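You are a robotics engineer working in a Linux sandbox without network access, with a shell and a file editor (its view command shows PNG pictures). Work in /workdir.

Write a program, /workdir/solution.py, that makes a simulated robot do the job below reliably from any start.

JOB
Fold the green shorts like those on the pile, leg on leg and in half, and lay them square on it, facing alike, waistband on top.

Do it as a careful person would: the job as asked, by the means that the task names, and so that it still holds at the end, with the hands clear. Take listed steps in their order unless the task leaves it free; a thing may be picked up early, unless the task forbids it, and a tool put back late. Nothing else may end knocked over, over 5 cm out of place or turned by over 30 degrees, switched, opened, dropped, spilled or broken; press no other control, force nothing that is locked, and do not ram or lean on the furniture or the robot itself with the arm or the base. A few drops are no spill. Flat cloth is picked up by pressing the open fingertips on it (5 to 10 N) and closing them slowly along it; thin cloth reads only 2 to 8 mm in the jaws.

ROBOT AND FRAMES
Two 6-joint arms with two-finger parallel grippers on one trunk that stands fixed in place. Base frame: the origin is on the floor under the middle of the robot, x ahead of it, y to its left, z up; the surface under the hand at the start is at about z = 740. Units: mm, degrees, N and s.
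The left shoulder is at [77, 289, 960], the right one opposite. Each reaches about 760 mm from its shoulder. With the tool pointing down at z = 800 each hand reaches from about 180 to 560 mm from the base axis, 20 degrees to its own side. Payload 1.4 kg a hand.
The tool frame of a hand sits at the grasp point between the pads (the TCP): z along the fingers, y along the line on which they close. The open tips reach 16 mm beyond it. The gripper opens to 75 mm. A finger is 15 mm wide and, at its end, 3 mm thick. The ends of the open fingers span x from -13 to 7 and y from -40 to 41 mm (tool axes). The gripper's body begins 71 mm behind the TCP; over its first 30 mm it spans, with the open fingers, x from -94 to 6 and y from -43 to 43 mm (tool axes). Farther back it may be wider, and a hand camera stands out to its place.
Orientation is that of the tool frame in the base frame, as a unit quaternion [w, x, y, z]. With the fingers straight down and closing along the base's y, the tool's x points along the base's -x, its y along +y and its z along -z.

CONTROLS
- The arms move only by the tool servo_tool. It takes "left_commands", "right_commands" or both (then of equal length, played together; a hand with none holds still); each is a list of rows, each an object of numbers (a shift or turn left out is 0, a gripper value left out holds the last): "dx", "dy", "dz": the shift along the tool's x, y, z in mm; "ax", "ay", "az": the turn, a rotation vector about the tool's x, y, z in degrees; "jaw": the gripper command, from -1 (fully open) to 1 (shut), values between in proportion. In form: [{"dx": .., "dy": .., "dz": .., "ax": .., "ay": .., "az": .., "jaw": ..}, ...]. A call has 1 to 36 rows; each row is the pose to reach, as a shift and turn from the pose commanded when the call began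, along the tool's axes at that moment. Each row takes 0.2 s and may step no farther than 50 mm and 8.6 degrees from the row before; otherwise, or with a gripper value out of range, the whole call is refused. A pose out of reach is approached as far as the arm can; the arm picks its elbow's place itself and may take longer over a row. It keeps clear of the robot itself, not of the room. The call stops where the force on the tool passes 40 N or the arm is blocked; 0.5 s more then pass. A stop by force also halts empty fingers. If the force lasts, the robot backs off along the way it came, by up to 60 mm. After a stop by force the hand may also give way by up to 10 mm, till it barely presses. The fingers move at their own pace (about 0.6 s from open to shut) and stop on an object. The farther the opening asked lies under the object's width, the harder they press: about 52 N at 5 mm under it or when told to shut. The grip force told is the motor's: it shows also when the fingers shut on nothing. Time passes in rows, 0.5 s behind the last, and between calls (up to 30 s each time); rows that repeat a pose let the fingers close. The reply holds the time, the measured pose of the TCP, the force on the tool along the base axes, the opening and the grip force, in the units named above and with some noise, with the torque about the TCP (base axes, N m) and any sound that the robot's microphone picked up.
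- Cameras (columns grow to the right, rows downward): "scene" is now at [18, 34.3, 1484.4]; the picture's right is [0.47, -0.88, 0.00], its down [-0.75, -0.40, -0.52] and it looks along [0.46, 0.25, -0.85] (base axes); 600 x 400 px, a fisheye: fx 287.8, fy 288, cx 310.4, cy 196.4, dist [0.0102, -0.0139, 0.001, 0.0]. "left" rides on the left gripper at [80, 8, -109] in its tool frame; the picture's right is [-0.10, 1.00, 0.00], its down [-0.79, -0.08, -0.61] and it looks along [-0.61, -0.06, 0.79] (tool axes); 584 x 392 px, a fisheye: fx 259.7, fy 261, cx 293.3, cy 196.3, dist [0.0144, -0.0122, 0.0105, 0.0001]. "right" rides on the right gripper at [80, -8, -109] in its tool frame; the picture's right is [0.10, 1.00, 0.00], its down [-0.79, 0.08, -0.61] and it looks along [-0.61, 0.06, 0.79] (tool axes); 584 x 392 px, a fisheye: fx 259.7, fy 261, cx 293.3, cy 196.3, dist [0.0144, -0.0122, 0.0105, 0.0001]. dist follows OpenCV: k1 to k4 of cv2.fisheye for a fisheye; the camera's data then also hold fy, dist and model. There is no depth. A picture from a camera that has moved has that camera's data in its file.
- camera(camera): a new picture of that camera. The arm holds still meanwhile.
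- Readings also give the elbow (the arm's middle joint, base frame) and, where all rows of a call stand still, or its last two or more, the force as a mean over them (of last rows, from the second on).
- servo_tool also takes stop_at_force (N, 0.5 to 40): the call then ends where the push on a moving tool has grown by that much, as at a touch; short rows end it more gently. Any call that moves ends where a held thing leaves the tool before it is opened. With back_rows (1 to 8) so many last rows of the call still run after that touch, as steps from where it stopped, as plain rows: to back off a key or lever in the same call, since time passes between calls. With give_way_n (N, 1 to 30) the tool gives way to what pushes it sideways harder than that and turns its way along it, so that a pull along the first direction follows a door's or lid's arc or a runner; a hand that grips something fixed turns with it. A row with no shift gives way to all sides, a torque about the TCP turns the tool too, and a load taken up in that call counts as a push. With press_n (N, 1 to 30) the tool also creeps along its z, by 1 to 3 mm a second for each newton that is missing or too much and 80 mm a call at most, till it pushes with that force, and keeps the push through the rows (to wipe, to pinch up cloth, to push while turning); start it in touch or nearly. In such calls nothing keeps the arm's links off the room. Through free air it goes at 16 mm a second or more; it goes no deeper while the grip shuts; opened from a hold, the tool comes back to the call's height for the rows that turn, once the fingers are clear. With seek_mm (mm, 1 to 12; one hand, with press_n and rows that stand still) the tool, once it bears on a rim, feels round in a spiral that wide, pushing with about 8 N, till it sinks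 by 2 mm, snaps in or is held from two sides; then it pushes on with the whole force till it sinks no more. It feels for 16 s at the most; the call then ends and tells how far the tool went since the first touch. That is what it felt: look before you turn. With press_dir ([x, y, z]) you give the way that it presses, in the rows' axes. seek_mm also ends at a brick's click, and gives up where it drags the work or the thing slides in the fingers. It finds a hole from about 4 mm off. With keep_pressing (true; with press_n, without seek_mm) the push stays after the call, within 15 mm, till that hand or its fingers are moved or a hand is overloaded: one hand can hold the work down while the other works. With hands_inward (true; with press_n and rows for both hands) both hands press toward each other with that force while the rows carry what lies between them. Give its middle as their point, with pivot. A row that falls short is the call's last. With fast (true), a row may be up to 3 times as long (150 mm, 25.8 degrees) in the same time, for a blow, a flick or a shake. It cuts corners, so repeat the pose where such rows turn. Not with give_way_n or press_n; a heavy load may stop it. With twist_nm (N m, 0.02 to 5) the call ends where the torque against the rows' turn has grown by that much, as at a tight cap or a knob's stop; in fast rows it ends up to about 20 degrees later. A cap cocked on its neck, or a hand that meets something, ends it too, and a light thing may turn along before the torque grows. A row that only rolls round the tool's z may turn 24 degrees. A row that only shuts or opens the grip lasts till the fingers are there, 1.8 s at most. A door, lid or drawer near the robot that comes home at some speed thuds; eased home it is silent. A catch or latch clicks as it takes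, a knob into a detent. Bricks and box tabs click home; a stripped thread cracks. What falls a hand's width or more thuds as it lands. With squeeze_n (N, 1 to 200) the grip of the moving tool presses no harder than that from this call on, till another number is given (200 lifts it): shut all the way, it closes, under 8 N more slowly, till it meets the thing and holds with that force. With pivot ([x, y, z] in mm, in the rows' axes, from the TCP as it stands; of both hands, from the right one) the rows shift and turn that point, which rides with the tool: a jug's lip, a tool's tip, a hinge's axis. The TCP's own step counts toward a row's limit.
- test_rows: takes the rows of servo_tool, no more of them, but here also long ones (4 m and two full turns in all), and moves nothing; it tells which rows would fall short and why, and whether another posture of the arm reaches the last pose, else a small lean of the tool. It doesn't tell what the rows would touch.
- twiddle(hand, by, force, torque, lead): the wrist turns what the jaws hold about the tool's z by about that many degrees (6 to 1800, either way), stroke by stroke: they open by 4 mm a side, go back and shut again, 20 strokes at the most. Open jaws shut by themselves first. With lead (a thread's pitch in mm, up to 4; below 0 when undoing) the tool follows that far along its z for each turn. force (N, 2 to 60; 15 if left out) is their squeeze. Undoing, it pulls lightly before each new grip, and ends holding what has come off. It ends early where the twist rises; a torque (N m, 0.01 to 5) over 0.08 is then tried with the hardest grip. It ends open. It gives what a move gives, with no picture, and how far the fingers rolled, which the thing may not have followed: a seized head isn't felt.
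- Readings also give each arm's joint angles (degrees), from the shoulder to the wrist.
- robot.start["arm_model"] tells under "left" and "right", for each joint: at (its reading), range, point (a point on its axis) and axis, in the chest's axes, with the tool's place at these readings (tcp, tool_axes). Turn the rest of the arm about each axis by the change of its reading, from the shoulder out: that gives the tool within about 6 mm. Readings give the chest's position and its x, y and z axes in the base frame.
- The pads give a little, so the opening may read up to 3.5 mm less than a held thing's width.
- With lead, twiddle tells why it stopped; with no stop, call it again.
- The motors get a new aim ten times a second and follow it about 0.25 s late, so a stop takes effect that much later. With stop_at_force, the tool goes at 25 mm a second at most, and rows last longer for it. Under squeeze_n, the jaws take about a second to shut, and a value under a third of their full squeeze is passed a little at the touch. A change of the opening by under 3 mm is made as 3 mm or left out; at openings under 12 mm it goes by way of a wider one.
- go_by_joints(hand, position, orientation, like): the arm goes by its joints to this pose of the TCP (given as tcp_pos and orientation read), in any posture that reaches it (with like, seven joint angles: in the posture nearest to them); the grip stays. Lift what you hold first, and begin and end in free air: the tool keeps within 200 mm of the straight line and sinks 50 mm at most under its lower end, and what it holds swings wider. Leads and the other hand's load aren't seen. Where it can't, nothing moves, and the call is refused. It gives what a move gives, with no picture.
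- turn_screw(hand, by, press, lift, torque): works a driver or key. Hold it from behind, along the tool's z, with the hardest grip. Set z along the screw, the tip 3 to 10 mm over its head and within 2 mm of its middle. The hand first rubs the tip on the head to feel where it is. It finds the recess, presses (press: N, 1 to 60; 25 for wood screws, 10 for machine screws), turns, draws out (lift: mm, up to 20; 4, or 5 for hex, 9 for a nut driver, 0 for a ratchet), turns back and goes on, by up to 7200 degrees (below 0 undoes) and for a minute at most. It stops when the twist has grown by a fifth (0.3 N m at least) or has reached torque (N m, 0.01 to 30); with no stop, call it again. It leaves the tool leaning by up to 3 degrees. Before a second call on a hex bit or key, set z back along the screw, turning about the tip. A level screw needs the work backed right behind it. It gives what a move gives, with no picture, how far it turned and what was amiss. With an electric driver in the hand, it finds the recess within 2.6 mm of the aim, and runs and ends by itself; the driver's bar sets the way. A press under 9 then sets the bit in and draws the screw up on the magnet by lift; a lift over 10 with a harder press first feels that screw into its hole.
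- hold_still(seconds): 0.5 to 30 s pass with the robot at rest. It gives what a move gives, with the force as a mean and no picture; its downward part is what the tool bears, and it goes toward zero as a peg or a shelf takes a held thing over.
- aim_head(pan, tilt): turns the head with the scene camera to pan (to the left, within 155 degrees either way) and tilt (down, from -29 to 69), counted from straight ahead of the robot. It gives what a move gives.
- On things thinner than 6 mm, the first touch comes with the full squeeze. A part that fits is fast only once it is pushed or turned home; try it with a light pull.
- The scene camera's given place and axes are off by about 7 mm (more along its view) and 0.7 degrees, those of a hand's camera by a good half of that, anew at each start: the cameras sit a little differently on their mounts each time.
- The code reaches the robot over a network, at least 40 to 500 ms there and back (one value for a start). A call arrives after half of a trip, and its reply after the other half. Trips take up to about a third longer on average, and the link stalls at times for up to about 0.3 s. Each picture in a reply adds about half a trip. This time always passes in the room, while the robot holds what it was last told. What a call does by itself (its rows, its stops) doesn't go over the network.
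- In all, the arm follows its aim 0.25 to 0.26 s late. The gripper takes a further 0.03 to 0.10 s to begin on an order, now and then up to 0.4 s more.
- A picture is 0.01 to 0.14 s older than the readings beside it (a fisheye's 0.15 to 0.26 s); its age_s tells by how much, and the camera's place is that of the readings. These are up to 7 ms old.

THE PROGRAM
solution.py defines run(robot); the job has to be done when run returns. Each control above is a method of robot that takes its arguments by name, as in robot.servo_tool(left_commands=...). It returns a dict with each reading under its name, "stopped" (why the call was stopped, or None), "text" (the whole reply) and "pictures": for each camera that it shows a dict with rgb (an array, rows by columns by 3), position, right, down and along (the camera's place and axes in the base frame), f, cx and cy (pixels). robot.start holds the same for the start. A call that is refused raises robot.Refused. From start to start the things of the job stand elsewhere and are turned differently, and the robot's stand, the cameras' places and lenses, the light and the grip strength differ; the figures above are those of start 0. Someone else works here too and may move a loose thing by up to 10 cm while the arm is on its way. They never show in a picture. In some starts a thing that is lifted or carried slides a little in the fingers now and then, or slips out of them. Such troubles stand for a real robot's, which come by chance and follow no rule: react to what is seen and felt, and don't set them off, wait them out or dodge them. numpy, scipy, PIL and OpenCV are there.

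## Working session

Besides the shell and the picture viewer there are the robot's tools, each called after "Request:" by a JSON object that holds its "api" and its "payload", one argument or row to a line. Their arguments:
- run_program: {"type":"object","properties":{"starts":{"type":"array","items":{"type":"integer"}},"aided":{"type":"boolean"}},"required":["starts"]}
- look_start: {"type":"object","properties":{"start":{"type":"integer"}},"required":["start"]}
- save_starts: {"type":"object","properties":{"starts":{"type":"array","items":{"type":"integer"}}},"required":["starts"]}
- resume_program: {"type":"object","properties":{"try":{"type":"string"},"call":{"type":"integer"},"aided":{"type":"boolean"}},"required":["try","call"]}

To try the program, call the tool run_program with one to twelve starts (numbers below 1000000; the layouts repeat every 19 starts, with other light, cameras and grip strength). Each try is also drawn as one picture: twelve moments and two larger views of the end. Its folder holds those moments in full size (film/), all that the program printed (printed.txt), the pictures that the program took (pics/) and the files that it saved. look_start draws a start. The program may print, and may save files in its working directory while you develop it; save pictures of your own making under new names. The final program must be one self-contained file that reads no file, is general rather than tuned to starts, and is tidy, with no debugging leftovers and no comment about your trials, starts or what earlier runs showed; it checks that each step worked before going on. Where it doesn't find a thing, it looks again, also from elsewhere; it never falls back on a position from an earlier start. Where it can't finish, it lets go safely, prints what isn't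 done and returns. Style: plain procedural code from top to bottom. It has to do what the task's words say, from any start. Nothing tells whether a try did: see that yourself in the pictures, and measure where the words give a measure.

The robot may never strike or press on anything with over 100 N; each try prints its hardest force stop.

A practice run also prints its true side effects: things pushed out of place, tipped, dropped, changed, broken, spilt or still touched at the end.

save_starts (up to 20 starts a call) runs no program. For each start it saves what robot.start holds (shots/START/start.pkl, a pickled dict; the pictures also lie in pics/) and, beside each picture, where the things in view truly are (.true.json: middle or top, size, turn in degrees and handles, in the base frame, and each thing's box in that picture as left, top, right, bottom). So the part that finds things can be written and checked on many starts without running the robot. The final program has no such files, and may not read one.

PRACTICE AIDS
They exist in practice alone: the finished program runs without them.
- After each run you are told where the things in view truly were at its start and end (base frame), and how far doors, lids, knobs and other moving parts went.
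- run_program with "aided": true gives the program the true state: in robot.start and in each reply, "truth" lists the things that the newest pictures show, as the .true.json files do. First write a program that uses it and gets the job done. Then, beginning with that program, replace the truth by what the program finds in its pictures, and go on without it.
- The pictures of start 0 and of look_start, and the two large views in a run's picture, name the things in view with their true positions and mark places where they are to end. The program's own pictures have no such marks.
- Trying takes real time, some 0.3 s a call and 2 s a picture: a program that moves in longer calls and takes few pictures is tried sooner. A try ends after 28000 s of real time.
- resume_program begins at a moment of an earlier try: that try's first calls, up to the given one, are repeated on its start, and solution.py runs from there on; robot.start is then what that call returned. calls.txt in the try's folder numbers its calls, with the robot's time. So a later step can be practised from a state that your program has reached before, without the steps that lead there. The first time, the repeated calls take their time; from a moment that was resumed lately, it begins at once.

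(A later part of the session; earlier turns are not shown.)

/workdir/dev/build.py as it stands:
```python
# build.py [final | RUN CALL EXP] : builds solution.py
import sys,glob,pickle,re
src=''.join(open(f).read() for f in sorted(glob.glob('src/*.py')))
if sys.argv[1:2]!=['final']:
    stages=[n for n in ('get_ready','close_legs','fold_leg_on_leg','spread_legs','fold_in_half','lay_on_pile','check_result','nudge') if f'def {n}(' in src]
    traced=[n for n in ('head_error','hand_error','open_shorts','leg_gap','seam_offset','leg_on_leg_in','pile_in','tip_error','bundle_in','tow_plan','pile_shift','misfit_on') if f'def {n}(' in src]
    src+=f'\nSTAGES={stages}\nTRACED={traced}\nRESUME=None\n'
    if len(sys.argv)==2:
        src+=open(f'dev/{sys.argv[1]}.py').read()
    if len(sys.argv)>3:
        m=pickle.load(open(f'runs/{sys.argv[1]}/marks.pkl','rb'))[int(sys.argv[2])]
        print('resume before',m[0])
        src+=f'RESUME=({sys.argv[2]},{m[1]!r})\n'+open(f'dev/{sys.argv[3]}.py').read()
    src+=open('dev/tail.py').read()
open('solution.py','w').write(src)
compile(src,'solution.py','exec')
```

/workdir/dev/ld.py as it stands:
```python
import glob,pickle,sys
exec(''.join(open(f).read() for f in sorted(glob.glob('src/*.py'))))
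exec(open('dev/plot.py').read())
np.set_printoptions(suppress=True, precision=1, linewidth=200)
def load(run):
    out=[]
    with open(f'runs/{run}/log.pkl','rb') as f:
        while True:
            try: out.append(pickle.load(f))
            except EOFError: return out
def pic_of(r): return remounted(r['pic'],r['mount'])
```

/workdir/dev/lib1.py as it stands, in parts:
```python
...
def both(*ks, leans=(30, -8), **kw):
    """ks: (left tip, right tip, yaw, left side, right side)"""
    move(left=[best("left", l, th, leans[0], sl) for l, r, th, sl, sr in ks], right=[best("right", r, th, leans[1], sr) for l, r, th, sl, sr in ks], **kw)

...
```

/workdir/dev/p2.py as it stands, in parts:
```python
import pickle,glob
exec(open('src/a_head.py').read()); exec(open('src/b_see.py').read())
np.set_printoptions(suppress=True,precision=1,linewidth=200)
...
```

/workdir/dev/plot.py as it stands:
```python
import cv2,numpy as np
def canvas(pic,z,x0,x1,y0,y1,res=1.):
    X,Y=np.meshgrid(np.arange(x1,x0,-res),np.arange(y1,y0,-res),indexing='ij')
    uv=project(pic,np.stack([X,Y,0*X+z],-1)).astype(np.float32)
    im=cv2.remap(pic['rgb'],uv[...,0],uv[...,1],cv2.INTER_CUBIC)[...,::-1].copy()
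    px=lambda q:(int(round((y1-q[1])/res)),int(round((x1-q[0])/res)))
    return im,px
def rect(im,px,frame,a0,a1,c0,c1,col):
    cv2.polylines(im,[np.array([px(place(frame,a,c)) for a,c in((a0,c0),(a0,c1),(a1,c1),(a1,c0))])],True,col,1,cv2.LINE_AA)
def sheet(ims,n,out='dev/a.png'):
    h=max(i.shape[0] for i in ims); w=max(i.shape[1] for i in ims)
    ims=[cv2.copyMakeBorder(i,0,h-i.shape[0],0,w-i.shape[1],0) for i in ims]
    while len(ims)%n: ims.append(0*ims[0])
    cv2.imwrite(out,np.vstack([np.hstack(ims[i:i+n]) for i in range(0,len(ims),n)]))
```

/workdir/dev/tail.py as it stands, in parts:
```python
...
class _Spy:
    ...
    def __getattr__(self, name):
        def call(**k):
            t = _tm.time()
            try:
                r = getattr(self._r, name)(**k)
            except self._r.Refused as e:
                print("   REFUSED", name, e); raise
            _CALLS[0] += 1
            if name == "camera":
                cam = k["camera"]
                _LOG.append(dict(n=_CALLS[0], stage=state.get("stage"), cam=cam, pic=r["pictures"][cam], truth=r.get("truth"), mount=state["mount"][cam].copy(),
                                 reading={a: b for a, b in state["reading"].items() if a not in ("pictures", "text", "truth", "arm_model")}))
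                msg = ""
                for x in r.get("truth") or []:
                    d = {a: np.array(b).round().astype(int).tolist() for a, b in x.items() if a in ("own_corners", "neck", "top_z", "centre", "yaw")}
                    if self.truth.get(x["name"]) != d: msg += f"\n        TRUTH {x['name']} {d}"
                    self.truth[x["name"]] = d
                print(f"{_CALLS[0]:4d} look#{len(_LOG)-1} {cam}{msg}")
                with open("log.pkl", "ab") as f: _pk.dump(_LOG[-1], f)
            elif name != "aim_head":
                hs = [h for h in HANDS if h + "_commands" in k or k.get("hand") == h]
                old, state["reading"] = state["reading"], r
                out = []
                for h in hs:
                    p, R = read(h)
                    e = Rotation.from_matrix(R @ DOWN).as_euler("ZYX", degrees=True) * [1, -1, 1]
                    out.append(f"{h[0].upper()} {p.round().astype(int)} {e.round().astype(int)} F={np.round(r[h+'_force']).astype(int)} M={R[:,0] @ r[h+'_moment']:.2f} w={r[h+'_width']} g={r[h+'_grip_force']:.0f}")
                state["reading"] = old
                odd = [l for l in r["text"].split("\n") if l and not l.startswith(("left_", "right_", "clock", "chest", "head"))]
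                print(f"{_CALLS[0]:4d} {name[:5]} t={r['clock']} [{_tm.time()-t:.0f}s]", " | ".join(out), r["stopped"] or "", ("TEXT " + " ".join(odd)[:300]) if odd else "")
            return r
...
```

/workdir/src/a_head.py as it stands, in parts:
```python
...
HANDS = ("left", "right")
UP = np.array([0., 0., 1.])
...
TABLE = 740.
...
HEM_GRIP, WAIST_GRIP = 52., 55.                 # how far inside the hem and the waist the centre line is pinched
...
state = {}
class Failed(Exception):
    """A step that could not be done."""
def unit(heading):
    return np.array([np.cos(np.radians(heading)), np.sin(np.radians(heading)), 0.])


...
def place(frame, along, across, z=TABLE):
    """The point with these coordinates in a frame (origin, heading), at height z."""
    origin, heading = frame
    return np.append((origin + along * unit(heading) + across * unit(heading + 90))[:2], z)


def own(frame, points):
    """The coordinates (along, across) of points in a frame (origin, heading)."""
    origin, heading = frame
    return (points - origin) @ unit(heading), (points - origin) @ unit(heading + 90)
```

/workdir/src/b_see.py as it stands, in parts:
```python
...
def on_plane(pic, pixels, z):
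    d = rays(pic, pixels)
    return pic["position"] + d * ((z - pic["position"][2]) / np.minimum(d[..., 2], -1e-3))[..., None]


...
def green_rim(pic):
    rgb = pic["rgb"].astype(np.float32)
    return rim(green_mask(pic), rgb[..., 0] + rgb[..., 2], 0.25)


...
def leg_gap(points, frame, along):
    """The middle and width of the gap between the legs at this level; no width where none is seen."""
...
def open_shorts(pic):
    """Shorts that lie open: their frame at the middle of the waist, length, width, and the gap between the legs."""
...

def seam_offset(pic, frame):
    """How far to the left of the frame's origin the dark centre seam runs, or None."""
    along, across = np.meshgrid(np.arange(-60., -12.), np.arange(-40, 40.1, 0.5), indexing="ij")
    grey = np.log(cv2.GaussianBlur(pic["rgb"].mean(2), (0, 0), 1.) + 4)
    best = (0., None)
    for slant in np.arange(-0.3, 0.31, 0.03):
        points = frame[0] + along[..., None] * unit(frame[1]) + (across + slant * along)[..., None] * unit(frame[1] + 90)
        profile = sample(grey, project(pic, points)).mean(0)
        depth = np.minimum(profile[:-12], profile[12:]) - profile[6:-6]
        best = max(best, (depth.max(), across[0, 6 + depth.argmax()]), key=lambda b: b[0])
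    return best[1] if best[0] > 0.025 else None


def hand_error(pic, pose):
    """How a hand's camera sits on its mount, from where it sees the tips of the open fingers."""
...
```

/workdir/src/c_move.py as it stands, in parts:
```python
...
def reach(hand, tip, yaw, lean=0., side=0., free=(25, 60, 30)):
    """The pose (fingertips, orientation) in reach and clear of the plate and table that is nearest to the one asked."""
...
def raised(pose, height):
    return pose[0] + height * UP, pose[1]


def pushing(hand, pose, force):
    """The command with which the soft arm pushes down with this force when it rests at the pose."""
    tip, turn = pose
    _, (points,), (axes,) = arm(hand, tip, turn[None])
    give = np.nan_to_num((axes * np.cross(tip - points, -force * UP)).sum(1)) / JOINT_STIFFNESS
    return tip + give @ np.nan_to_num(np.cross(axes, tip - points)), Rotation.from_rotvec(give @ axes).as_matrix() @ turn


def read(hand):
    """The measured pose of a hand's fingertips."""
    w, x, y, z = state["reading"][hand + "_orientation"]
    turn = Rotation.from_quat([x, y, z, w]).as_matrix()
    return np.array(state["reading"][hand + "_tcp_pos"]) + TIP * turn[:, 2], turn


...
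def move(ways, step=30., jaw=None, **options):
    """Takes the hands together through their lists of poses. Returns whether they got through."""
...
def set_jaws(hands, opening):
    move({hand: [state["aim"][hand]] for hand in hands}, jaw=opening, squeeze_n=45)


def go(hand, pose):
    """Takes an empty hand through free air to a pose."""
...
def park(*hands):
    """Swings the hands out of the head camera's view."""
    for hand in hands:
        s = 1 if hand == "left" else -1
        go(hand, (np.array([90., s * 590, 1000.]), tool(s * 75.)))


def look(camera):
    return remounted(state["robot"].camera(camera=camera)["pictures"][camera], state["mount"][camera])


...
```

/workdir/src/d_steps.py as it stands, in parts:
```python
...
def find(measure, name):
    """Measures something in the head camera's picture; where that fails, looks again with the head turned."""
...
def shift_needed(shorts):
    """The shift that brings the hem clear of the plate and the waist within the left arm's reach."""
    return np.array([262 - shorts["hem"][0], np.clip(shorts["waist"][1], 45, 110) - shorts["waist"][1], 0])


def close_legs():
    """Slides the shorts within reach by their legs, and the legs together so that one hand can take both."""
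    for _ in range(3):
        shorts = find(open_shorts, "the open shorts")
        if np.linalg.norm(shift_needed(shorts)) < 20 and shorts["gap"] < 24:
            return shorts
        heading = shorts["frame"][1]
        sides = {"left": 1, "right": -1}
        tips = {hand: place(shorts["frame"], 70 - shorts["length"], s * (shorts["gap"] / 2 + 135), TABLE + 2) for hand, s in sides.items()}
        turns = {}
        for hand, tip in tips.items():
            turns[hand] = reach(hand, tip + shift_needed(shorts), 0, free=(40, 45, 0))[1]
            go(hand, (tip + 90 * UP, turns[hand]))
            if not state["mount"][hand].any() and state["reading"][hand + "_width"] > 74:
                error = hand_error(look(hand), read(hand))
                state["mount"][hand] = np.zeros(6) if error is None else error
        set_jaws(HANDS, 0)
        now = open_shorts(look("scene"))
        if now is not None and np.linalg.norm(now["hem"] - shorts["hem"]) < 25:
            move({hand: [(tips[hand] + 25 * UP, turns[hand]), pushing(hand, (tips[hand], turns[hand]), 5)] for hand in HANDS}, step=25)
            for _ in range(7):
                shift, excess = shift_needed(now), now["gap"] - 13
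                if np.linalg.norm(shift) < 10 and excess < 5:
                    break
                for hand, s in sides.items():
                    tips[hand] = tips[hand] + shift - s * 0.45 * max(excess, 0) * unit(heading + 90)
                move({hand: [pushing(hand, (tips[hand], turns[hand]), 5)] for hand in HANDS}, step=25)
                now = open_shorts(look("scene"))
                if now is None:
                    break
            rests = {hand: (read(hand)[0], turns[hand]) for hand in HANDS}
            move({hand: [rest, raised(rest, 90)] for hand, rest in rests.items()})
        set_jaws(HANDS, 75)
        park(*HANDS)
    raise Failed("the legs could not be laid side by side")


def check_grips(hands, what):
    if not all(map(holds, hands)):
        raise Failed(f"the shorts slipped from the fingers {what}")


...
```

View /workdir/dev/a.png

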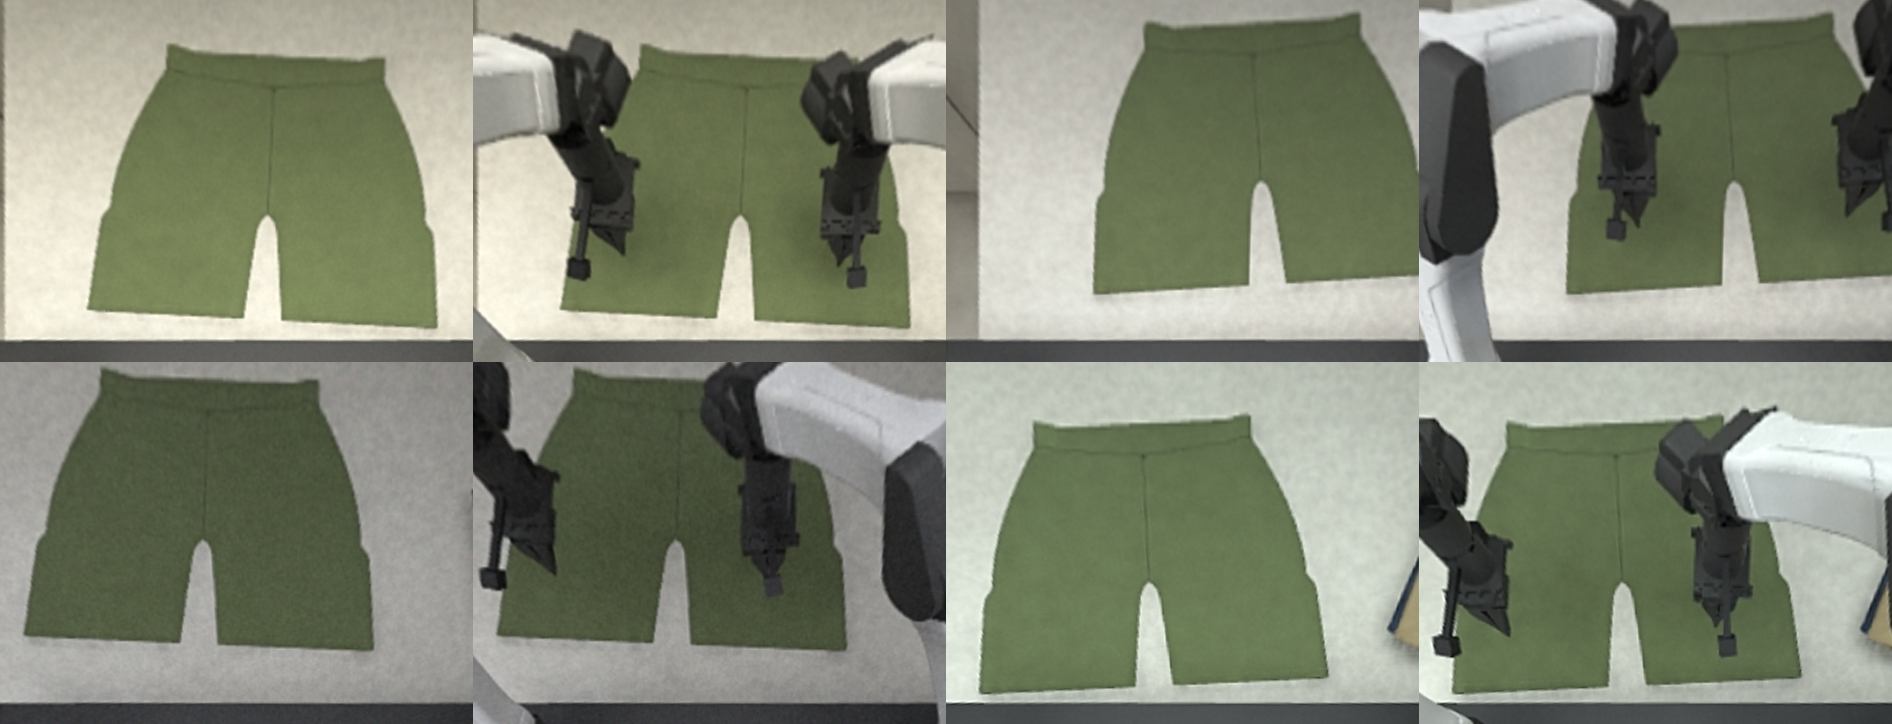

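```bash
cd /workdir && python3 - <<'EOF'
import re
p='src/b_see.py'; s=open(p).read()
s=s.replace('''def seam_offset(''','''def slit_near(pic, frame):
    """The point between the legs where the hems are pinched, near a frame's origin, and the gap there."""
    points = on_plane(pic, green_rim(pic), TABLE + 6)
    along, across = own(frame, points)
    hems = along[(abs(abs(across) - 70) < 28) & (abs(along + HEM_GRIP) < 45)]
    if len(hems) < 10:
        return None
    level = np.median(hems) + HEM_GRIP
    middle, gap = leg_gap(points, frame, level)
    return place(frame, level, middle), gap


def seam_offset(''')
open(p,'w').write(s)
p='src/d_steps.py'; s=open(p).read()
a=s.index('def close_legs'); b=s.index('def check_grips')
s=s[:a]+'''def close_legs():
    """Slides the shorts within reach by their legs, and the legs together so that one hand can take both."""
    for _ in range(4):
        shorts = find(open_shorts, "the open shorts")
        shift, heading = shift_needed(shorts), shorts["frame"][1]
        if np.linalg.norm(shift) < 22 and shorts["gap"] < 24:
            return shorts
        sides = {"left": 1, "right": -1}
        tips = {hand: place((shorts["hem"], heading), 18, s * (shorts["gap"] / 2 + 135), TABLE + 2) for hand, s in sides.items()}
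        turns = {}
        for hand, tip in tips.items():
            turns[hand] = reach(hand, tip + shift, 0, free=(40, 45, 0))[1]
            go(hand, (tip + 90 * UP, turns[hand]))
            if not state["mount"][hand].any() and state["reading"][hand + "_width"] > 74:
                error = hand_error(look(hand), read(hand))
                state["mount"][hand] = np.zeros(6) if error is None else error
        move({hand: [(tips[hand] + 30 * UP, turns[hand])] for hand in HANDS}, jaw=0)
        slit = slit_near(look("scene"), (shorts["hem"], heading))
        if slit is not None and np.linalg.norm(slit[0] - shorts["hem"]) < 15 and abs(slit[1] - shorts["gap"]) < 15:
            goal = shorts["hem"] + shift
            move({hand: [pushing(hand, (tips[hand], turns[hand]), 5)] for hand in HANDS}, step=20)
            for _ in range(7):
                shift, excess = goal - slit[0], max(slit[1] - 13, 0)
                if np.linalg.norm(shift) < 10 and excess < 5:
                    break
                for hand, s in sides.items():
                    tips[hand] = tips[hand] + shift - s * 0.45 * excess * unit(heading + 90)
                before = sum(read(hand)[0] for hand in HANDS) / 2
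                move({hand: [pushing(hand, (tips[hand], turns[hand]), 5)] for hand in HANDS}, step=25)
                slit = slit_near(look("scene"), (slit[0] + sum(read(hand)[0] for hand in HANDS) / 2 - before, heading))
                if slit is None:
                    break
        rests = {hand: (read(hand)[0], turns[hand]) for hand in HANDS}
        move({hand: [rest, raised(rest, 90)] for hand, rest in rests.items()})
        set_jaws(HANDS, 75)
        park(*HANDS)
    raise Failed("the legs could not be laid side by side")


'''+s[b:]
open(p,'w').write(s)
p='dev/tail.py'; s=open(p).read()
s=s.replace('''("left_", "right_", "clock", "chest", "head")''','''("left_", "right_", "clock", "chest", "head", "left joints allow", "right joints allow")''')
open(p,'w').write(s)
p='dev/build.py'; s=open(p).read()
s=s.replace("'open_shorts','leg_gap',","'open_shorts','slit_near','leg_gap',")
open(p,'w').write(s)
EOF
cat > dev/t.py <<'EOF'
exec(open('dev/ld.py').read())
for s in (0,1,8,13):
    L=load(f'034_start{s}')
    o=open_shorts(pic_of(L[1])); print(s,o['hem'],o['gap'],shift_needed(o),[slit_near(pic_of(L[i]),(o['hem'],o['frame'][1])) for i in (4,6)])
EOF
python3 dev/t.py; python3 dev/build.py
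```

```text
0 [275.8  26.2 740. ] 58.11409256728312 [-13.8  37.9   0. ] [(array([277.1,  25.9, 740. ]), np.float64(57.24728177417789)), (array([277.1,  26.2, 740. ]), np.float64(58.00198323342727))]
1 [340.2 -74.8 740. ] 57.7826943836879 [-78.2  96.5   0. ] [(array([340.4, -74.8, 740. ]), np.float64(57.78302415193646)), (array([340.4, -74.8, 740. ]), np.float64(57.78302415193646))]
8 [343.5 141.1 740. ] 57.15398939834931 [-81.5 -14.1   0. ] [(array([345.3, 141. , 740. ]), np.float64(57.17855020685457)), (array([345.5, 141. , 740. ]), np.float64(56.88694949242766))]
13 [267.8 128.  740. ] 58.065706375191596 [ -5.8 -36.6   0. ] [(array([269.3, 128.1, 740. ]), np.float64(58.024472323052365)), (array([269.3, 128.1, 740. ]), np.float64(58.024496385832904))]
```

Request:
{"api": "run_program", "payload": {
  "starts": [0,1,8,13],
  "aided": true
}}

```text
start 0: the program ran to its end; ended at 175 s after 120 calls; force stops 0; side effects: none; picture: runs/035_start0/film.png
truly, at the start (base frame, mm): green shorts middle [463.0, 15.0, 743.0], its own corners (two of the hem, then the upper outer ends) [[242.0, 344.0, 746.0], [209.0, -289.0, 746.0], [694.0, -196.0, 747.0], [714.0, 197.0, 751.0]], the middle of its top edge [705.0, 2.0, 742.0], 100% lying open; folded beige shorts middle [399.0, -588.0, 764.0], turned -78.0 degrees; folded blue shorts middle [394.0, -583.0, 748.0], turned -81.0 degrees
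truly, at the end (base frame, mm): green shorts middle [493.0, 147.0, 748.0], its own corners (two of the hem, then the upper outer ends) [[295.0, 136.0, 741.0], [325.0, -95.0, 742.0], [705.0, 151.0, 755.0], [737.0, 190.0, 747.0]], the middle of its top edge [660.0, 339.0, 758.0], 47% lying open; folded beige shorts middle [399.0, -588.0, 764.0], turned -78.0 degrees; folded blue shorts middle [394.0, -583.0, 748.0], turned -81.0 degrees
 98 servo t=142.5 [14s] R [335  12 747] [20  1 11] F=[0 5 6] M=-0.01 w=0.0 g=11  
  99 servo t=144.3 [32s] R [334  12 830] [20 -1  8] F=[-1 -1  0] M=-0.07 w=0.0 g=11  
 100 servo t=145.8 [19s] L [467 214 822] [-75   7  -1] F=[-2  0 -1] M=-0.05 w=70.2 g=0  
 101 go_by t=148.2 [5s] R [  93 -595  997] [-75   0   0] F=[ 0 -3  1] M=-0.06 w=0.0 g=11  
 102 go_by t=150.3 [3s] L [ 92 595 997] [75  1  0] F=[1 3 1] M=0.02 w=70.2 g=0  
 103 look#22 scene
        TRUTH green shorts {'centre': [485, 150, 748], 'top_z': 767, 'own_corners': [[288, 164, 741], [286, -69, 743], [698, 133, 755], [734, 170, 747]], 'neck': [670, 325, 758]}
      leg_on_leg_in {'frame': [[659.3, 339.7, 0.0], 20.0], 'length': 486.8, 'width': 254.1}
 104 go_by t=152.9 [3s] L [470 207 829] [-70   8   1] F=[-2  0  1] M=0.01 w=70.2 g=0  
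 105 go_by t=155.3 [3s] R [330  26 829] [20  0  9] F=[-2 -1  1] M=-0.00 w=0.0 g=12  
 106 servo t=156.5 [1s] L [473 206 785] [-70   8   1] F=[-1  0  1] M=0.04 w=70.2 g=0  
 107 servo t=157.7 [1s] R [332  30 787] [20  0  9] F=[-2 -1  1] M=0.00 w=0.0 g=11  
 108 servo t=159.3 [7s] L [462 208 745] [-70   7  -1] F=[-1  0  9] M=-0.20 w=70.2 g=0 | R [332  25 748] [20  0  8] F=[-2  0  8] M=0.01 w=0.0 g=11  
 109 servo t=160.9 [13s] R [361  -5 747] [20  0 11] F=[-3  3  6] M=0.04 w=0.0 g=11  
 110 servo t=161.9 [8s] R [363  -7 747] [20  0 11] F=[1 2 5] M=-0.03 w=0.0 g=11  
 111 servo t=163.5 [11s] R [359  -7 829] [20 -1  9] F=[ 0  0 -2] M=-0.02 w=0.0 g=11  
 112 servo t=165.1 [8s] L [468 207 823] [-70   7  -1] F=[-1 -2 -2] M=-0.02 w=70.2 g=0  
 113 go_by t=167.4 [3s] R [  92 -594  997] [-75   0   0] F=[ 0  0 -1] M=0.00 w=0.0 g=11  
 114 go_by t=169.5 [3s] L [ 93 595 997] [74  1  0] F=[0 0 1] M=-0.02 w=70.2 g=0  
 115 look#23 scene
        TRUTH green shorts {'centre': [493, 147, 748], 'top_z': 766, 'own_corners': [[295, 136, 741], [325, -95, 742], [705, 151, 755], [737, 190, 747]], 'neck': [660, 339, 758]}
      leg_on_leg_in {'frame': [[646.1, 353.6, 0.0], 26.0], 'length': 482.8, 'width': 258.1}
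 116 look#24 scene
      pile_in {'frame': [[401.0, -583.0, 0.0], 12.0], 'length': 271.3, 'width': 300.3}
===== fold_in_half after call 116
 117 go_by t=172.6 [3s] L [414 209 861] [-64  18   1] F=[-1  0  0] M=-0.02 w=70.2 g=0  
 118 servo t=173.6 [1s] L [413 209 829] [-64  18   1] F=[0 0 1] M=0.03 w=70.2 g=0  
 119 look#25 left
      tip_error [-4.6, 0.3, 1.0, 0.6, 1.7, -3.0]
   REFUSED go_by_joints it found no way there; nothing moved
Not done: it found no way there; nothing moved

start 1: the program ran to its end; ended at 68 s after 57 calls; force stops 0; side effects: none; picture: runs/035_start1/film.png
truly, at the start (base frame, mm): green shorts middle [528.0, -65.0, 743.0], its own corners (two of the hem, then the upper outer ends) [[272.0, 237.0, 746.0], [309.0, -396.0, 747.0], [781.0, -249.0, 747.0], [757.0, 143.0, 751.0]], the middle of its top edge [770.0, -51.0, 742.0], 100% lying open; folded beige shorts middle [385.0, -619.0, 764.0], turned -82.0 degrees; folded blue shorts middle [379.0, -616.0, 748.0], turned -84.0 degrees
truly, at the end (base frame, mm): green shorts middle [430.0, 56.0, 743.0], its own corners (two of the hem, then the upper outer ends) [[231.0, 392.0, 742.0], [148.0, -167.0, 742.0], [638.0, -180.0, 745.0], [688.0, 205.0, 750.0]], the middle of its top edge [663.0, 16.0, 742.0], 98% lying open; folded beige shorts middle [385.0, -619.0, 764.0], turned -82.0 degrees; folded blue shorts middle [379.0, -616.0, 748.0], turned -84.0 degrees
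| R [252 -71 742] [ 0 -7 -1] F=[-1 -2  6] M=0.02 w=0.0 g=39  
  42 look#13 scene
        TRUTH green shorts {'centre': [435, 46, 743], 'top_z': 774, 'own_corners': [[231, 378, 742], [161, -187, 745], [648, -186, 745], [691, 199, 750]], 'neck': [669, 10, 742]}
      leg_gap [-5.0, 17.0]
      slit_near [[272.0, 75.4, 740.0], 17.0]
  43 servo t=47.9 [9s] L [280 234 741] [ 0  2 -1] F=[ 2 -3  5] M=-0.00 w=0.0 g=36 | R [244 -54 742] [ 0 -7 -1] F=[ 0 -3  4] M=-0.00 w=0.0 g=39  
  44 look#14 scene
        TRUTH green shorts {'centre': [430, 56, 743], 'top_z': 775, 'own_corners': [[231, 392, 742], [151, -167, 745], [638, -180, 745], [688, 205, 750]], 'neck': [663, 16, 742]}
      leg_gap [1.9, 10.6]
      slit_near [[256.0, 92.8, 740.0], 10.6]
  45 servo t=49.6 [10s] L [276 232 827] [ 0 -1 -1] F=[-1  1 -1] M=0.10 w=0.0 g=36 | R [242 -57 825] [ 0 -8 -1] F=[ 1  0 -1] M=-0.01 w=0.0 g=39  
  46 servo t=50.8 [1s] L [277 232 828] [ 0 -1  0] F=[1 0 0] M=0.03 w=75.0 g=0 | R [241 -57 826] [ 0 -8 -1] F=[ 1  1 -1] M=-0.02 w=74.8 g=0  
  47 go_by t=52.7 [2s] L [  90  591 1000] [75  1  0] F=[1 0 0] M=0.01 w=75.0 g=0  
  48 go_by t=55.0 [3s] R [  92 -591  993] [-75  -1   0] F=[ 1 -2  0] M=-0.01 w=74.8 g=0  
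  49 look#15 scene
        TRUTH green shorts {'centre': [430, 56, 743], 'top_z': 776, 'own_corners': [[231, 392, 742], [148, -167, 742], [638, -180, 745], [688, 205, 750]], 'neck': [663, 16, 742]}
      leg_gap [4.0, 42.8]
      open_shorts {'frame': [[660.4, 12.7, 746.0], -8.3], 'length': 478.6, 'width': 574.2, 'gap': 42.8, 'hem': [238.9, 78.3, 740.0], 'waist': [606.0, 20.6, 740.0]}
  50 go_by t=57.2 [3s] L [279 229 831] [ 0 -1  0] F=[ 2 -1  0] M=0.01 w=75.0 g=0  
  51 go_by t=59.4 [3s] R [237 -79 836] [ 0 -9  0] F=[0 0 0] M=0.07 w=74.8 g=0  
  52 servo t=61.0 [2s] L [284 228 775] [ 0  0 -1] F=[1 1 1] M=0.02 w=0.0 g=33 | R [237 -79 777] [ 0 -9  0] F=[0 0 1] M=0.02 w=0.0 g=37  
  53 look#16 scene
      leg_gap [16.9, 8.9]
      slit_near [[255.5, 92.9, 740.0], 8.9]
  54 servo t=62.6 [2s] L [282 228 861] [ 0 -1  0] F=[ 0  1 -2] M=0.04 w=0.0 g=33 | R [235 -81 861] [  0 -10  -1] F=[ 0  0 -1] M=-0.04 w=0.0 g=37  
  55 servo t=63.9 [2s] L [282 228 863] [ 0 -1  0] F=[-1  1 -1] M=0.07 w=75.0 g=0 | R [235 -80 862] [  0 -10  -1] F=[2 0 0] M=-0.01 w=75.0 g=0  
  56 go_by t=65.8 [3s] L [  90  590 1000] [75  0  1] F=[ 0 -2 -2] M=-0.02 w=75.0 g=0  
  57 go_by t=68.0 [3s] R [  92 -590  993] [-75  -1   0] F=[ 1  0 -1] M=-0.01 w=75.0 g=0  
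Not done: the legs could not be laid side by side

start 8: the program ran to its end; ended at 191 s after 125 calls; force stops 0; side effects: porch shorts is still touched; picture: runs/035_start8/film.png
truly, at the start (base frame, mm): green shorts middle [532.0, 133.0, 743.0], its own corners (two of the hem, then the upper outer ends) [[308.0, 460.0, 746.0], [281.0, -173.0, 746.0], [765.0, -75.0, 747.0], [781.0, 317.0, 751.0]], the middle of its top edge [774.0, 123.0, 742.0], 100% lying open
truly, at the end (base frame, mm): green shorts middle [484.0, -253.0, 762.0], its own corners (two of the hem, then the upper outer ends) [[467.0, -165.0, 741.0], [646.0, -342.0, 742.0], [644.0, -263.0, 746.0], [594.0, -106.0, 749.0]], the middle of its top edge [525.0, -111.0, 764.0], 31% lying open; folded beige shorts middle [448.0, -529.0, 764.0], turned -81.0 degrees; folded blue shorts middle [442.0, -526.0, 748.0], turned -83.0 degrees; radio volume knob middle [779.0, -646.0, 796.0], turned to 0.0 degrees (shut 0.0, open 270.0); radio middle [837.0, -601.0, 836.0], turned -98.0 degrees; radio tuning knob middle [772.0, -692.0, 796.0], turned to 0.0 degrees (shut 0.0, open 270.0)
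truly, parts that move: radio volume knob turns from 0 (shut) to 270 (open) degrees: 0 at the start, 0 to 0 on the way, 0 at the end; radio tuning knob turns from 0 (shut) to 270 (open) degrees: 0 at the start, 0 to 0 on the way, 0 at the end
.11 w=7.2 g=41 | R [ 314 -120  774] [-72  -4  12] F=[0 0 1] M=-0.06 w=4.0 g=52  
 109 servo t=168.4 [9s] L [257  43 774] [-72  17   9] F=[ 1 -1  1] M=-0.03 w=36.4 g=0  
 110 servo t=170.1 [9s] L [225  53 853] [-72  15   7] F=[ 0  0 -2] M=-0.02 w=36.4 g=0  
 111 go_by t=172.7 [14s] L [ 89 592 999] [75  1  1] F=[1 0 0] M=-0.05 w=36.4 g=0  
===== lay_on_pile after call 111
 112 look#24 scene
        TRUTH green shorts {'centre': [390, 26, 755], 'top_z': 796, 'own_corners': [[427, 96, 741], [478, -140, 742], [528, -52, 747], [562, 64, 749]], 'neck': [504, 136, 771]}
      bundle_in [[[225.0, 65.4, 0.0], 22.5], 304.6]
      plan from [[313.3, -120.2, 0.0], 22.5, [319.3, -598.9, 0.0], 9.5] dist 680 end [[319.6, -599.7, 0.0], 9.8]
 113 servo t=176.4 [20s] R [ 471 -225  833] [-27   0  25] F=[-2  1 -1] M=-0.00 w=4.0 g=51  
 114 look#25 scene
        TRUTH green shorts {'centre': [426, -62, 762], 'top_z': 855, 'own_corners': [[408, 18, 741], [599, -137, 742], [584, -38, 750], [535, 76, 749]], 'neck': [446, 94, 771]}
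      bundle_in [[[287.6, -156.3, 0.0], 70.0], 305.8]
      plan from [[470.6, -224.7, 0.0], 70.0, [305.7, -591.2, 0.0], 9.5] dist 494 end [[306.0, -592.0, 0.0], 9.8]
 115 servo t=179.6 [18s] R [ 533 -353  831] [-23   0  25] F=[0 1 0] M=0.02 w=4.0 g=51  
 116 look#26 scene
        TRUTH green shorts {'centre': [477, -181, 761], 'top_z': 853, 'own_corners': [[448, -100, 741], [655, -240, 742], [635, -156, 747], [567, -26, 749]], 'neck': [489, -30, 766]}
        TRUTH radio {'centre': [837, -601, 836], 'yaw': -98}
      bundle_in [[[347.8, -301.0, 0.0], 77.6], 318.3]
      plan from [[533.0, -353.4, 0.0], 77.6, [295.7, -589.5, 0.0], 9.5] dist 357 end [[296.0, -590.6, 0.0], 9.9]
 117 servo t=182.6 [16s] R [ 505 -444  827] [-29  -1  25] F=[-4  2 -1] M=0.05 w=4.0 g=50  
 118 look#27 scene
        TRUTH green shorts {'centre': [484, -253, 762], 'top_z': 849, 'own_corners': [[467, -165, 741], [646, -342, 742], [644, -263, 746], [594, -106, 749]], 'neck': [525, -110, 764]}
        TRUTH radio volume knob {'centre': [779, -646, 796]}
        TRUTH radio tuning knob {'centre': [772, -692, 796]}
      bundle_in None
 120 look#28 scene
      bundle_in None
 122 look#29 scene
      bundle_in None
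 124 look#30 scene
        TRUTH green shorts {'centre': [484, -253, 762], 'top_z': 849, 'own_corners': [[467, -165, 741], [646, -342, 742], [644, -263, 746], [594, -106, 749]], 'neck': [525, -111, 764]}
      bundle_in None
Not done: the folded shorts could not be made out

start 13: the program ran to its end; ended at 72 s after 60 calls; force stops 0; side effects: none; picture: runs/035_start13/film.png
truly, at the start (base frame, mm): green shorts middle [456.0, 137.0, 743.0], its own corners (two of the hem, then the upper outer ends) [[204.0, 443.0, 746.0], [233.0, -190.0, 746.0], [706.0, -50.0, 747.0], [688.0, 342.0, 751.0]], the middle of its top edge [698.0, 148.0, 742.0], 100% lying open
truly, at the end (base frame, mm): green shorts middle [436.0, 74.0, 743.0], its own corners (two of the hem, then the upper outer ends) [[131.0, 268.0, 743.0], [268.0, -273.0, 742.0], [710.0, -54.0, 745.0], [620.0, 329.0, 750.0]], the middle of its top edge [667.0, 139.0, 742.0], 99% lying open; folded beige shorts middle [364.0, -491.0, 764.0], turned -112.0 degrees; folded blue shorts middle [370.0, -477.0, 748.0], turned -115.0 degrees
[298 -93 829] [ 0 -1  0] F=[2 1 0] M=-0.02 w=75.0 g=0  
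  45 go_by t=53.0 [3s] L [ 92 591 993] [75 -1  0] F=[0 0 0] M=0.04 w=75.0 g=0  
  46 go_by t=55.1 [3s] R [  90 -591  993] [-75  -1  -1] F=[ 0  1 -2] M=0.04 w=75.0 g=0  
  47 look#14 scene
        TRUTH green shorts {'centre': [439, 90, 743], 'top_z': 772, 'own_corners': [[142, 299, 743], [252, -245, 742], [707, -54, 745], [635, 334, 750]], 'neck': [675, 143, 742]}
      leg_gap [-23.0, 4.1]
      open_shorts {'frame': [[669.2, 143.9, 746.0], 10.4], 'length': 476.3, 'width': 560.6, 'gap': 4.1, 'hem': [256.0, 45.0, 740.0], 'waist': [615.1, 134.1, 740.0]}
  48 go_by t=57.4 [3s] L [251 184 835] [  0 -12   0] F=[0 0 1] M=0.00 w=75.0 g=0  
  49 go_by t=59.6 [3s] R [300 -85 837] [0 0 1] F=[ 1 -1  1] M=-0.01 w=75.0 g=0  
  50 servo t=61.2 [2s] L [250 183 774] [  0 -12   0] F=[-1  0  1] M=-0.01 w=26.6 g=0 | R [300 -85 779] [0 0 1] F=[1 1 0] M=-0.01 w=25.8 g=0  
  51 look#15 scene
      leg_gap [-0.1, 4.6]
      slit_near [[256.8, 45.0, 740.0], 4.6]
  52 servo t=62.4 [5s] L [258 181 743] [  0 -11   0] F=[-1  0  6] M=-0.02 w=0.0 g=19 | R [300 -87 742] [0 0 0] F=[-1  0  2] M=0.00 w=0.0 g=13  
  53 servo t=63.3 [10s] L [255 166 743] [  0 -12   1] F=[-1  2  6] M=-0.01 w=0.0 g=20 | R [ 305 -101  741] [0 0 1] F=[1 3 5] M=0.02 w=0.0 g=13  
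  54 look#16 scene
        TRUTH green shorts {'centre': [438, 83, 743], 'top_z': 772, 'own_corners': [[139, 285, 745], [260, -257, 742], [710, -53, 745], [628, 333, 750]], 'neck': [672, 142, 742]}
      leg_gap [4.0, 5.9]
      slit_near [[263.8, 35.3, 740.0], 5.9]
  55 servo t=64.4 [9s] L [253 153 743] [  0 -12   1] F=[-1  2  8] M=-0.00 w=0.0 g=19 | R [ 307 -116  741] [0 0 1] F=[2 2 4] M=-0.00 w=0.0 g=13  
  56 look#17 scene
        TRUTH green shorts {'centre': [436, 74, 743], 'top_z': 773, 'own_corners': [[133, 269, 745], [268, -273, 742], [710, -54, 745], [620, 329, 750]], 'neck': [666, 139, 742]}
      leg_gap [-0.1, 5.9]
      slit_near [[263.1, 20.9, 740.0], 5.9]
  57 servo t=66.0 [9s] L [252 155 827] [  0 -13   1] F=[ 0  0 -2] M=-0.02 w=0.0 g=20 | R [ 305 -116  823] [ 0 -1  0] F=[ 0  0 -1] M=-0.04 w=0.0 g=13  
  58 servo t=67.3 [1s] L [252 154 829] [  0 -13   1] F=[ 1 -1 -1] M=-0.01 w=75.0 g=0 | R [ 306 -116  824] [ 0 -1  0] F=[1 0 1] M=0.00 w=74.7 g=0  
  59 go_by t=69.4 [3s] L [ 93 591 994] [75 -1  0] F=[-1  0 -2] M=-0.03 w=75.0 g=0  
  60 go_by t=71.5 [3s] R [  90 -591  993] [-75  -1  -1] F=[ 0 -1 -1] M=0.01 w=74.7 g=0  
Not done: the legs could not be laid side by side
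```

View /workdir/runs/035_start8/film.png

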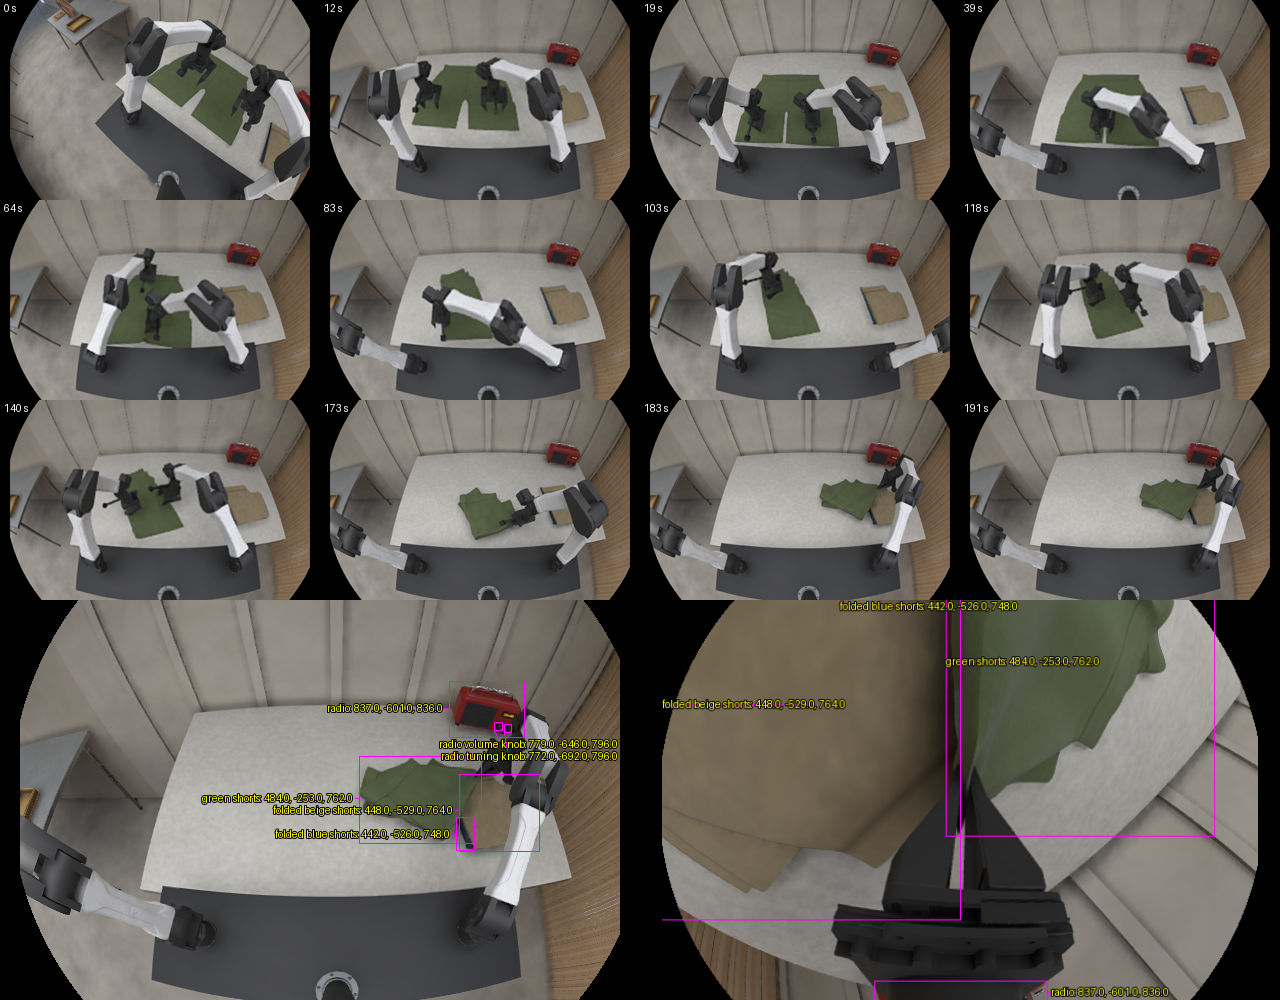

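```bash
cd /workdir && cat > dev/sc.py <<'EOF'
# sc.py RUN [ncols] [i j k..] : rectified head pictures of a run
exec(open('dev/ld.py').read())
L=load(sys.argv[1]); n=int(sys.argv[2]); idx=[int(a) for a in sys.argv[3:]] or [i for i,r in enumerate(L) if r['cam']=='scene'][1:]
ims=[]
for i in idx:
    r=L[i]
    if r['cam']=='scene':
        wide=r['stage'] in ('lay_on_pile','check_result','nudge')
        im,px=canvas(pic_of(r),748,150,850,*((-850,250) if wide else (-400,500)),(1100 if wide else 900)/(1900//n))
    else: im=cv2.resize(r['pic']['rgb'][...,::-1],None,fx=1900//n/584,fy=1900//n/584)
    cv2.putText(im,f"#{i} c{r['n']} {r['stage']}",(4,14),0,0.5,(0,0,255),1); ims.append(im)
sheet(ims,n)
EOF
python3 dev/sc.py 035_start1 5; cut -c1-260 runs/035_start1/printed.txt | sed -n 9,75p
```

```text
===== close_legs after call 4
   5 look#1 scene
      leg_gap [-2.6, 57.8]
      open_shorts {'frame': [[766.4, -48.4, 746.0], 3.2], 'length': 479.0, 'width': 628.7, 'gap': 57.8, 'hem': [340.2, -74.8, 740.0], 'waist': [711.5, -51.5, 740.0]}
   6 go_by t=7.9 [3s] L [352  90 838] [ 0 -4  0] F=[0 0 0] M=-0.02 w=75.0 g=0  
   7 look#2 left
      hand_error [5.5, -0.9, -3.6, 0.0, 0.1, 0.1]
   8 go_by t=10.0 [2s] R [ 371 -237  837] [0 1 0] F=[1 0 1] M=-0.00 w=75.0 g=0  
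   9 look#3 right
      hand_error [6.1, -1.4, -1.7, 0.0, 0.2, 0.1]
  10 servo t=11.3 [1s] L [351  89 778] [ 0 -4  0] F=[0 0 0] M=-0.06 w=0.0 g=39 | R [ 370 -237  778] [0 1 0] F=[0 0 0] M=-0.02 w=0.0 g=33  
  11 look#4 scene
      leg_gap [-0.0, 57.8]
      slit_near [[340.4, -74.8, 740.0], 57.8]
  12 servo t=12.7 [3s] L [352  89 743] [ 0 -4  0] F=[0 0 3] M=0.03 w=0.0 g=39 | R [ 369 -237  741] [0 0 0] F=[1 0 3] M=-0.01 w=0.0 g=33  
  13 servo t=14.6 [17s] L [289 155 742] [ 1 -2 -2] F=[ 4 -2  6] M=-0.04 w=0.0 g=38 | R [ 292 -132  741] [ 0  0 -2] F=[3 0 8] M=0.04 w=0.0 g=34  
  14 look#5 scene
        TRUTH green shorts {'centre': [460, -2, 743], 'top_z': 765, 'own_corners': [[217, 303, 742], [215, -284, 745], [698, -206, 746], [698, 188, 750]], 'neck': [701, -6, 742]}
      leg_gap [-6.8, 27.6]
      slit_near [[278.1, 4.2, 740.0], 27.6]
  15 servo t=15.8 [9s] L [274 166 742] [ 0 -1 -2] F=[ 2 -2  6] M=0.00 w=0.0 g=39 | R [ 275 -108  741] [ 0  0 -2] F=[ 3 -2 10] M=0.01 w=0.0 g=33  
  16 look#6 scene
        TRUTH green shorts {'centre': [444, 11, 743], 'top_z': 768, 'own_corners': [[204, 315, 742], [195, -258, 745], [681, -197, 745], [683, 197, 750]], 'neck': [686, 2, 742]}
      leg_gap [-0.4, 14.8]
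      slit_near [[262.1, 21.2, 740.0], 14.8]
  17 servo t=17.5 [9s] L [273 167 829] [ 0 -6  0] F=[-1  0 -2] M=-0.02 w=0.0 g=39 | R [ 273 -112  825] [ 0  0 -1] F=[ 0  0 -1] M=-0.04 w=0.0 g=33  
  18 servo t=18.7 [1s] L [273 167 830] [ 0 -6  0] F=[-1  0  1] M=0.01 w=75.0 g=0 | R [ 273 -111  827] [ 0  0 -1] F=[-1  0 -1] M=-0.01 w=75.0 g=0  
  19 go_by t=20.8 [3s] L [ 92 590 995] [75 -1 -1] F=[ 0  0 -1] M=-0.04 w=75.0 g=0  
  20 go_by t=22.9 [2s] R [  90 -591  993] [-75  -1   0] F=[ 0  2 -2] M=0.01 w=75.0 g=0  
  21 look#7 scene
        TRUTH green shorts {'centre': [444, 11, 743], 'top_z': 768, 'own_corners': [[204, 315, 742], [191, -259, 742], [681, -197, 745], [684, 197, 750]], 'neck': [686, 2, 742]}
      leg_gap [10.1, 14.5]
      open_shorts {'frame': [[681.4, 3.8, 746.0], -1.0], 'length': 478.3, 'width': 573.0, 'gap': 14.5, 'hem': [255.4, 21.2, 740.0], 'waist': [626.4, 4.7, 740.0]}
  22 go_by t=25.2 [3s] L [275 162 831] [ 0 -1  0] F=[1 0 0] M=-0.04 w=75.0 g=0  
  23 go_by t=27.4 [3s] R [ 273 -122  836] [ 0 -2  0] F=[1 0 0] M=0.03 w=75.0 g=0  
  24 servo t=28.4 [1s] L [277 161 776] [ 0  0 -1] F=[1 0 0] M=0.00 w=0.0 g=35 | R [ 275 -120  777] [ 0 -2  0] F=[0 0 1] M=0.01 w=0.0 g=38  
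  25 look#8 scene
      leg_gap [-0.1, 14.3]
      slit_near [[262.8, 20.9, 740.0], 14.3]
  26 servo t=29.7 [3s] L [276 162 742] [0 0 0] F=[-1  0  4] M=0.01 w=0.0 g=35 | R [ 274 -121  741] [ 0 -2  0] F=[2 1 6] M=-0.03 w=0.0 g=38  
  27 servo t=30.7 [9s] L [280 195 742] [ 0  0 -1] F=[ 2 -2  4] M=-0.01 w=0.0 g=35 | R [268 -91 741] [ 0 -3 -2] F=[-1 -3  6] M=0.01 w=0.0 g=38  
  28 look#9 scene
        TRUTH green shorts {'centre': [440, 28, 743], 'top_z': 773, 'own_corners': [[217, 347, 742], [178, -224, 745], [665, -193, 745], [688, 197, 750]], 'neck': [677, 5, 742]}
      leg_gap [-2.8, 18.2]
      slit_near [[261.8, 49.6, 740.0], 18.2]
  29 servo t=31.8 [8s] L [280 205 742] [ 0  0 -1] F=[ 2 -2  4] M=0.01 w=0.0 g=34 | R [267 -77 741] [ 1 -3 -2] F=[-1 -3  6] M=0.01 w=0.0 g=38  
  30 look#10 scene
        TRUTH green shorts {'centre': [438, 35, 743], 'top_z': 775, 'own_corners': [[221, 358, 742], [174, -207, 745], [659, -190, 745], [688, 198, 750]], 'neck': [673, 7, 742]}
      leg_gap [-0.5, 15.3]
      slit_near [[261.7, 60.7, 740.0], 15.3]
  31 servo t=33.6 [7s] L [277 204 827] [ 0 -1  0] F=[ 1  0 -1] M=0.02 w=0.0 g=35 | R [267 -79 825] [ 0 -3 -1] F=[ 2  1 -1] M=-0.00 w=0.0 g=39  
  32 servo t=34.9 [1s] L [277 204 828] [ 0 -1  0] F=[ 0  0 -1] M=0.01 w=75.0 g=0 | R [267 -79 826] [ 0 -3 -1] F=[ 0  0 -1] M=-0.02 w=74.2 g=0  
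  33 go_by t=36.9 [3s] L [  90  590 1000] [75  0  1] F=[ 1 -1 -1] M=-0.04 w=75.0 g=0  
  34 go_by t=39.1 [3s] R [  92 -590  993] [-75  -1   0] F=[ 0  2 -2] M=0.03 w=74.2 g=0  
  35 look#11 scene
        TRUTH green shorts {'centre': [438, 35, 743], 'top_z': 775, 'own_corners': [[221, 358, 742], [170, -208, 742], [659, -190, 745], [688, 198, 750]], 'neck': [674, 7, 742]}
      leg_gap [12.1, 20.9]
      open_shorts {'frame': [[672.0, 6.5, 746.0], -5.1], 'length': 479.6, 'width': 573.6, 'gap': 20.9, 'hem': [247.2, 56.7, 740.0], 'waist': [617.2, 11.4, 740.0]}
  36 go_by t=41.3 [2s] L [277 199 831] [ 0 -1  0] F=[ 0 -1  0] M=0.02 w=75.0 g=0  
  37 go_by t=43.5 [3s] R [256 -90 836] [ 0 -7  0] F=[1 1 0] M=0.04 w=74.2 g=0  
  38 servo t=44.6 [1s] L [279 198 777] [ 0  0 -1] F=[1 0 1] M=-0.02 w=0.0 g=37 | R [256 -88 775] [ 0 -7  0] F=[1 0 2] M=0.04 w=0.0 g=39  
  39 look#12 scene
      leg_gap [5.0, 11.7]
      slit_near [[260.8, 60.5, 740.0], 11.7]
  40 servo t=45.8 [3s] L [279 199 742] [0 0 0] F=[0 0 2] M=0.02 w=0.0 g=36 | R [257 -90 742] [ 0 -6  0] F=[-1  0  7] M=-0.00 w=0.0 g=38  
  41 servo t=46.9 [7s] L [283 222 741] [ 0  0 -1] F=[ 2 -4  5] M=-0.03 w=0.0 g=37 | R [252 -71 742] [ 0 -7 -1] F=[-1 -2  6] M=0.02 w=0.0 g=39  
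  42 look#13 scene
```

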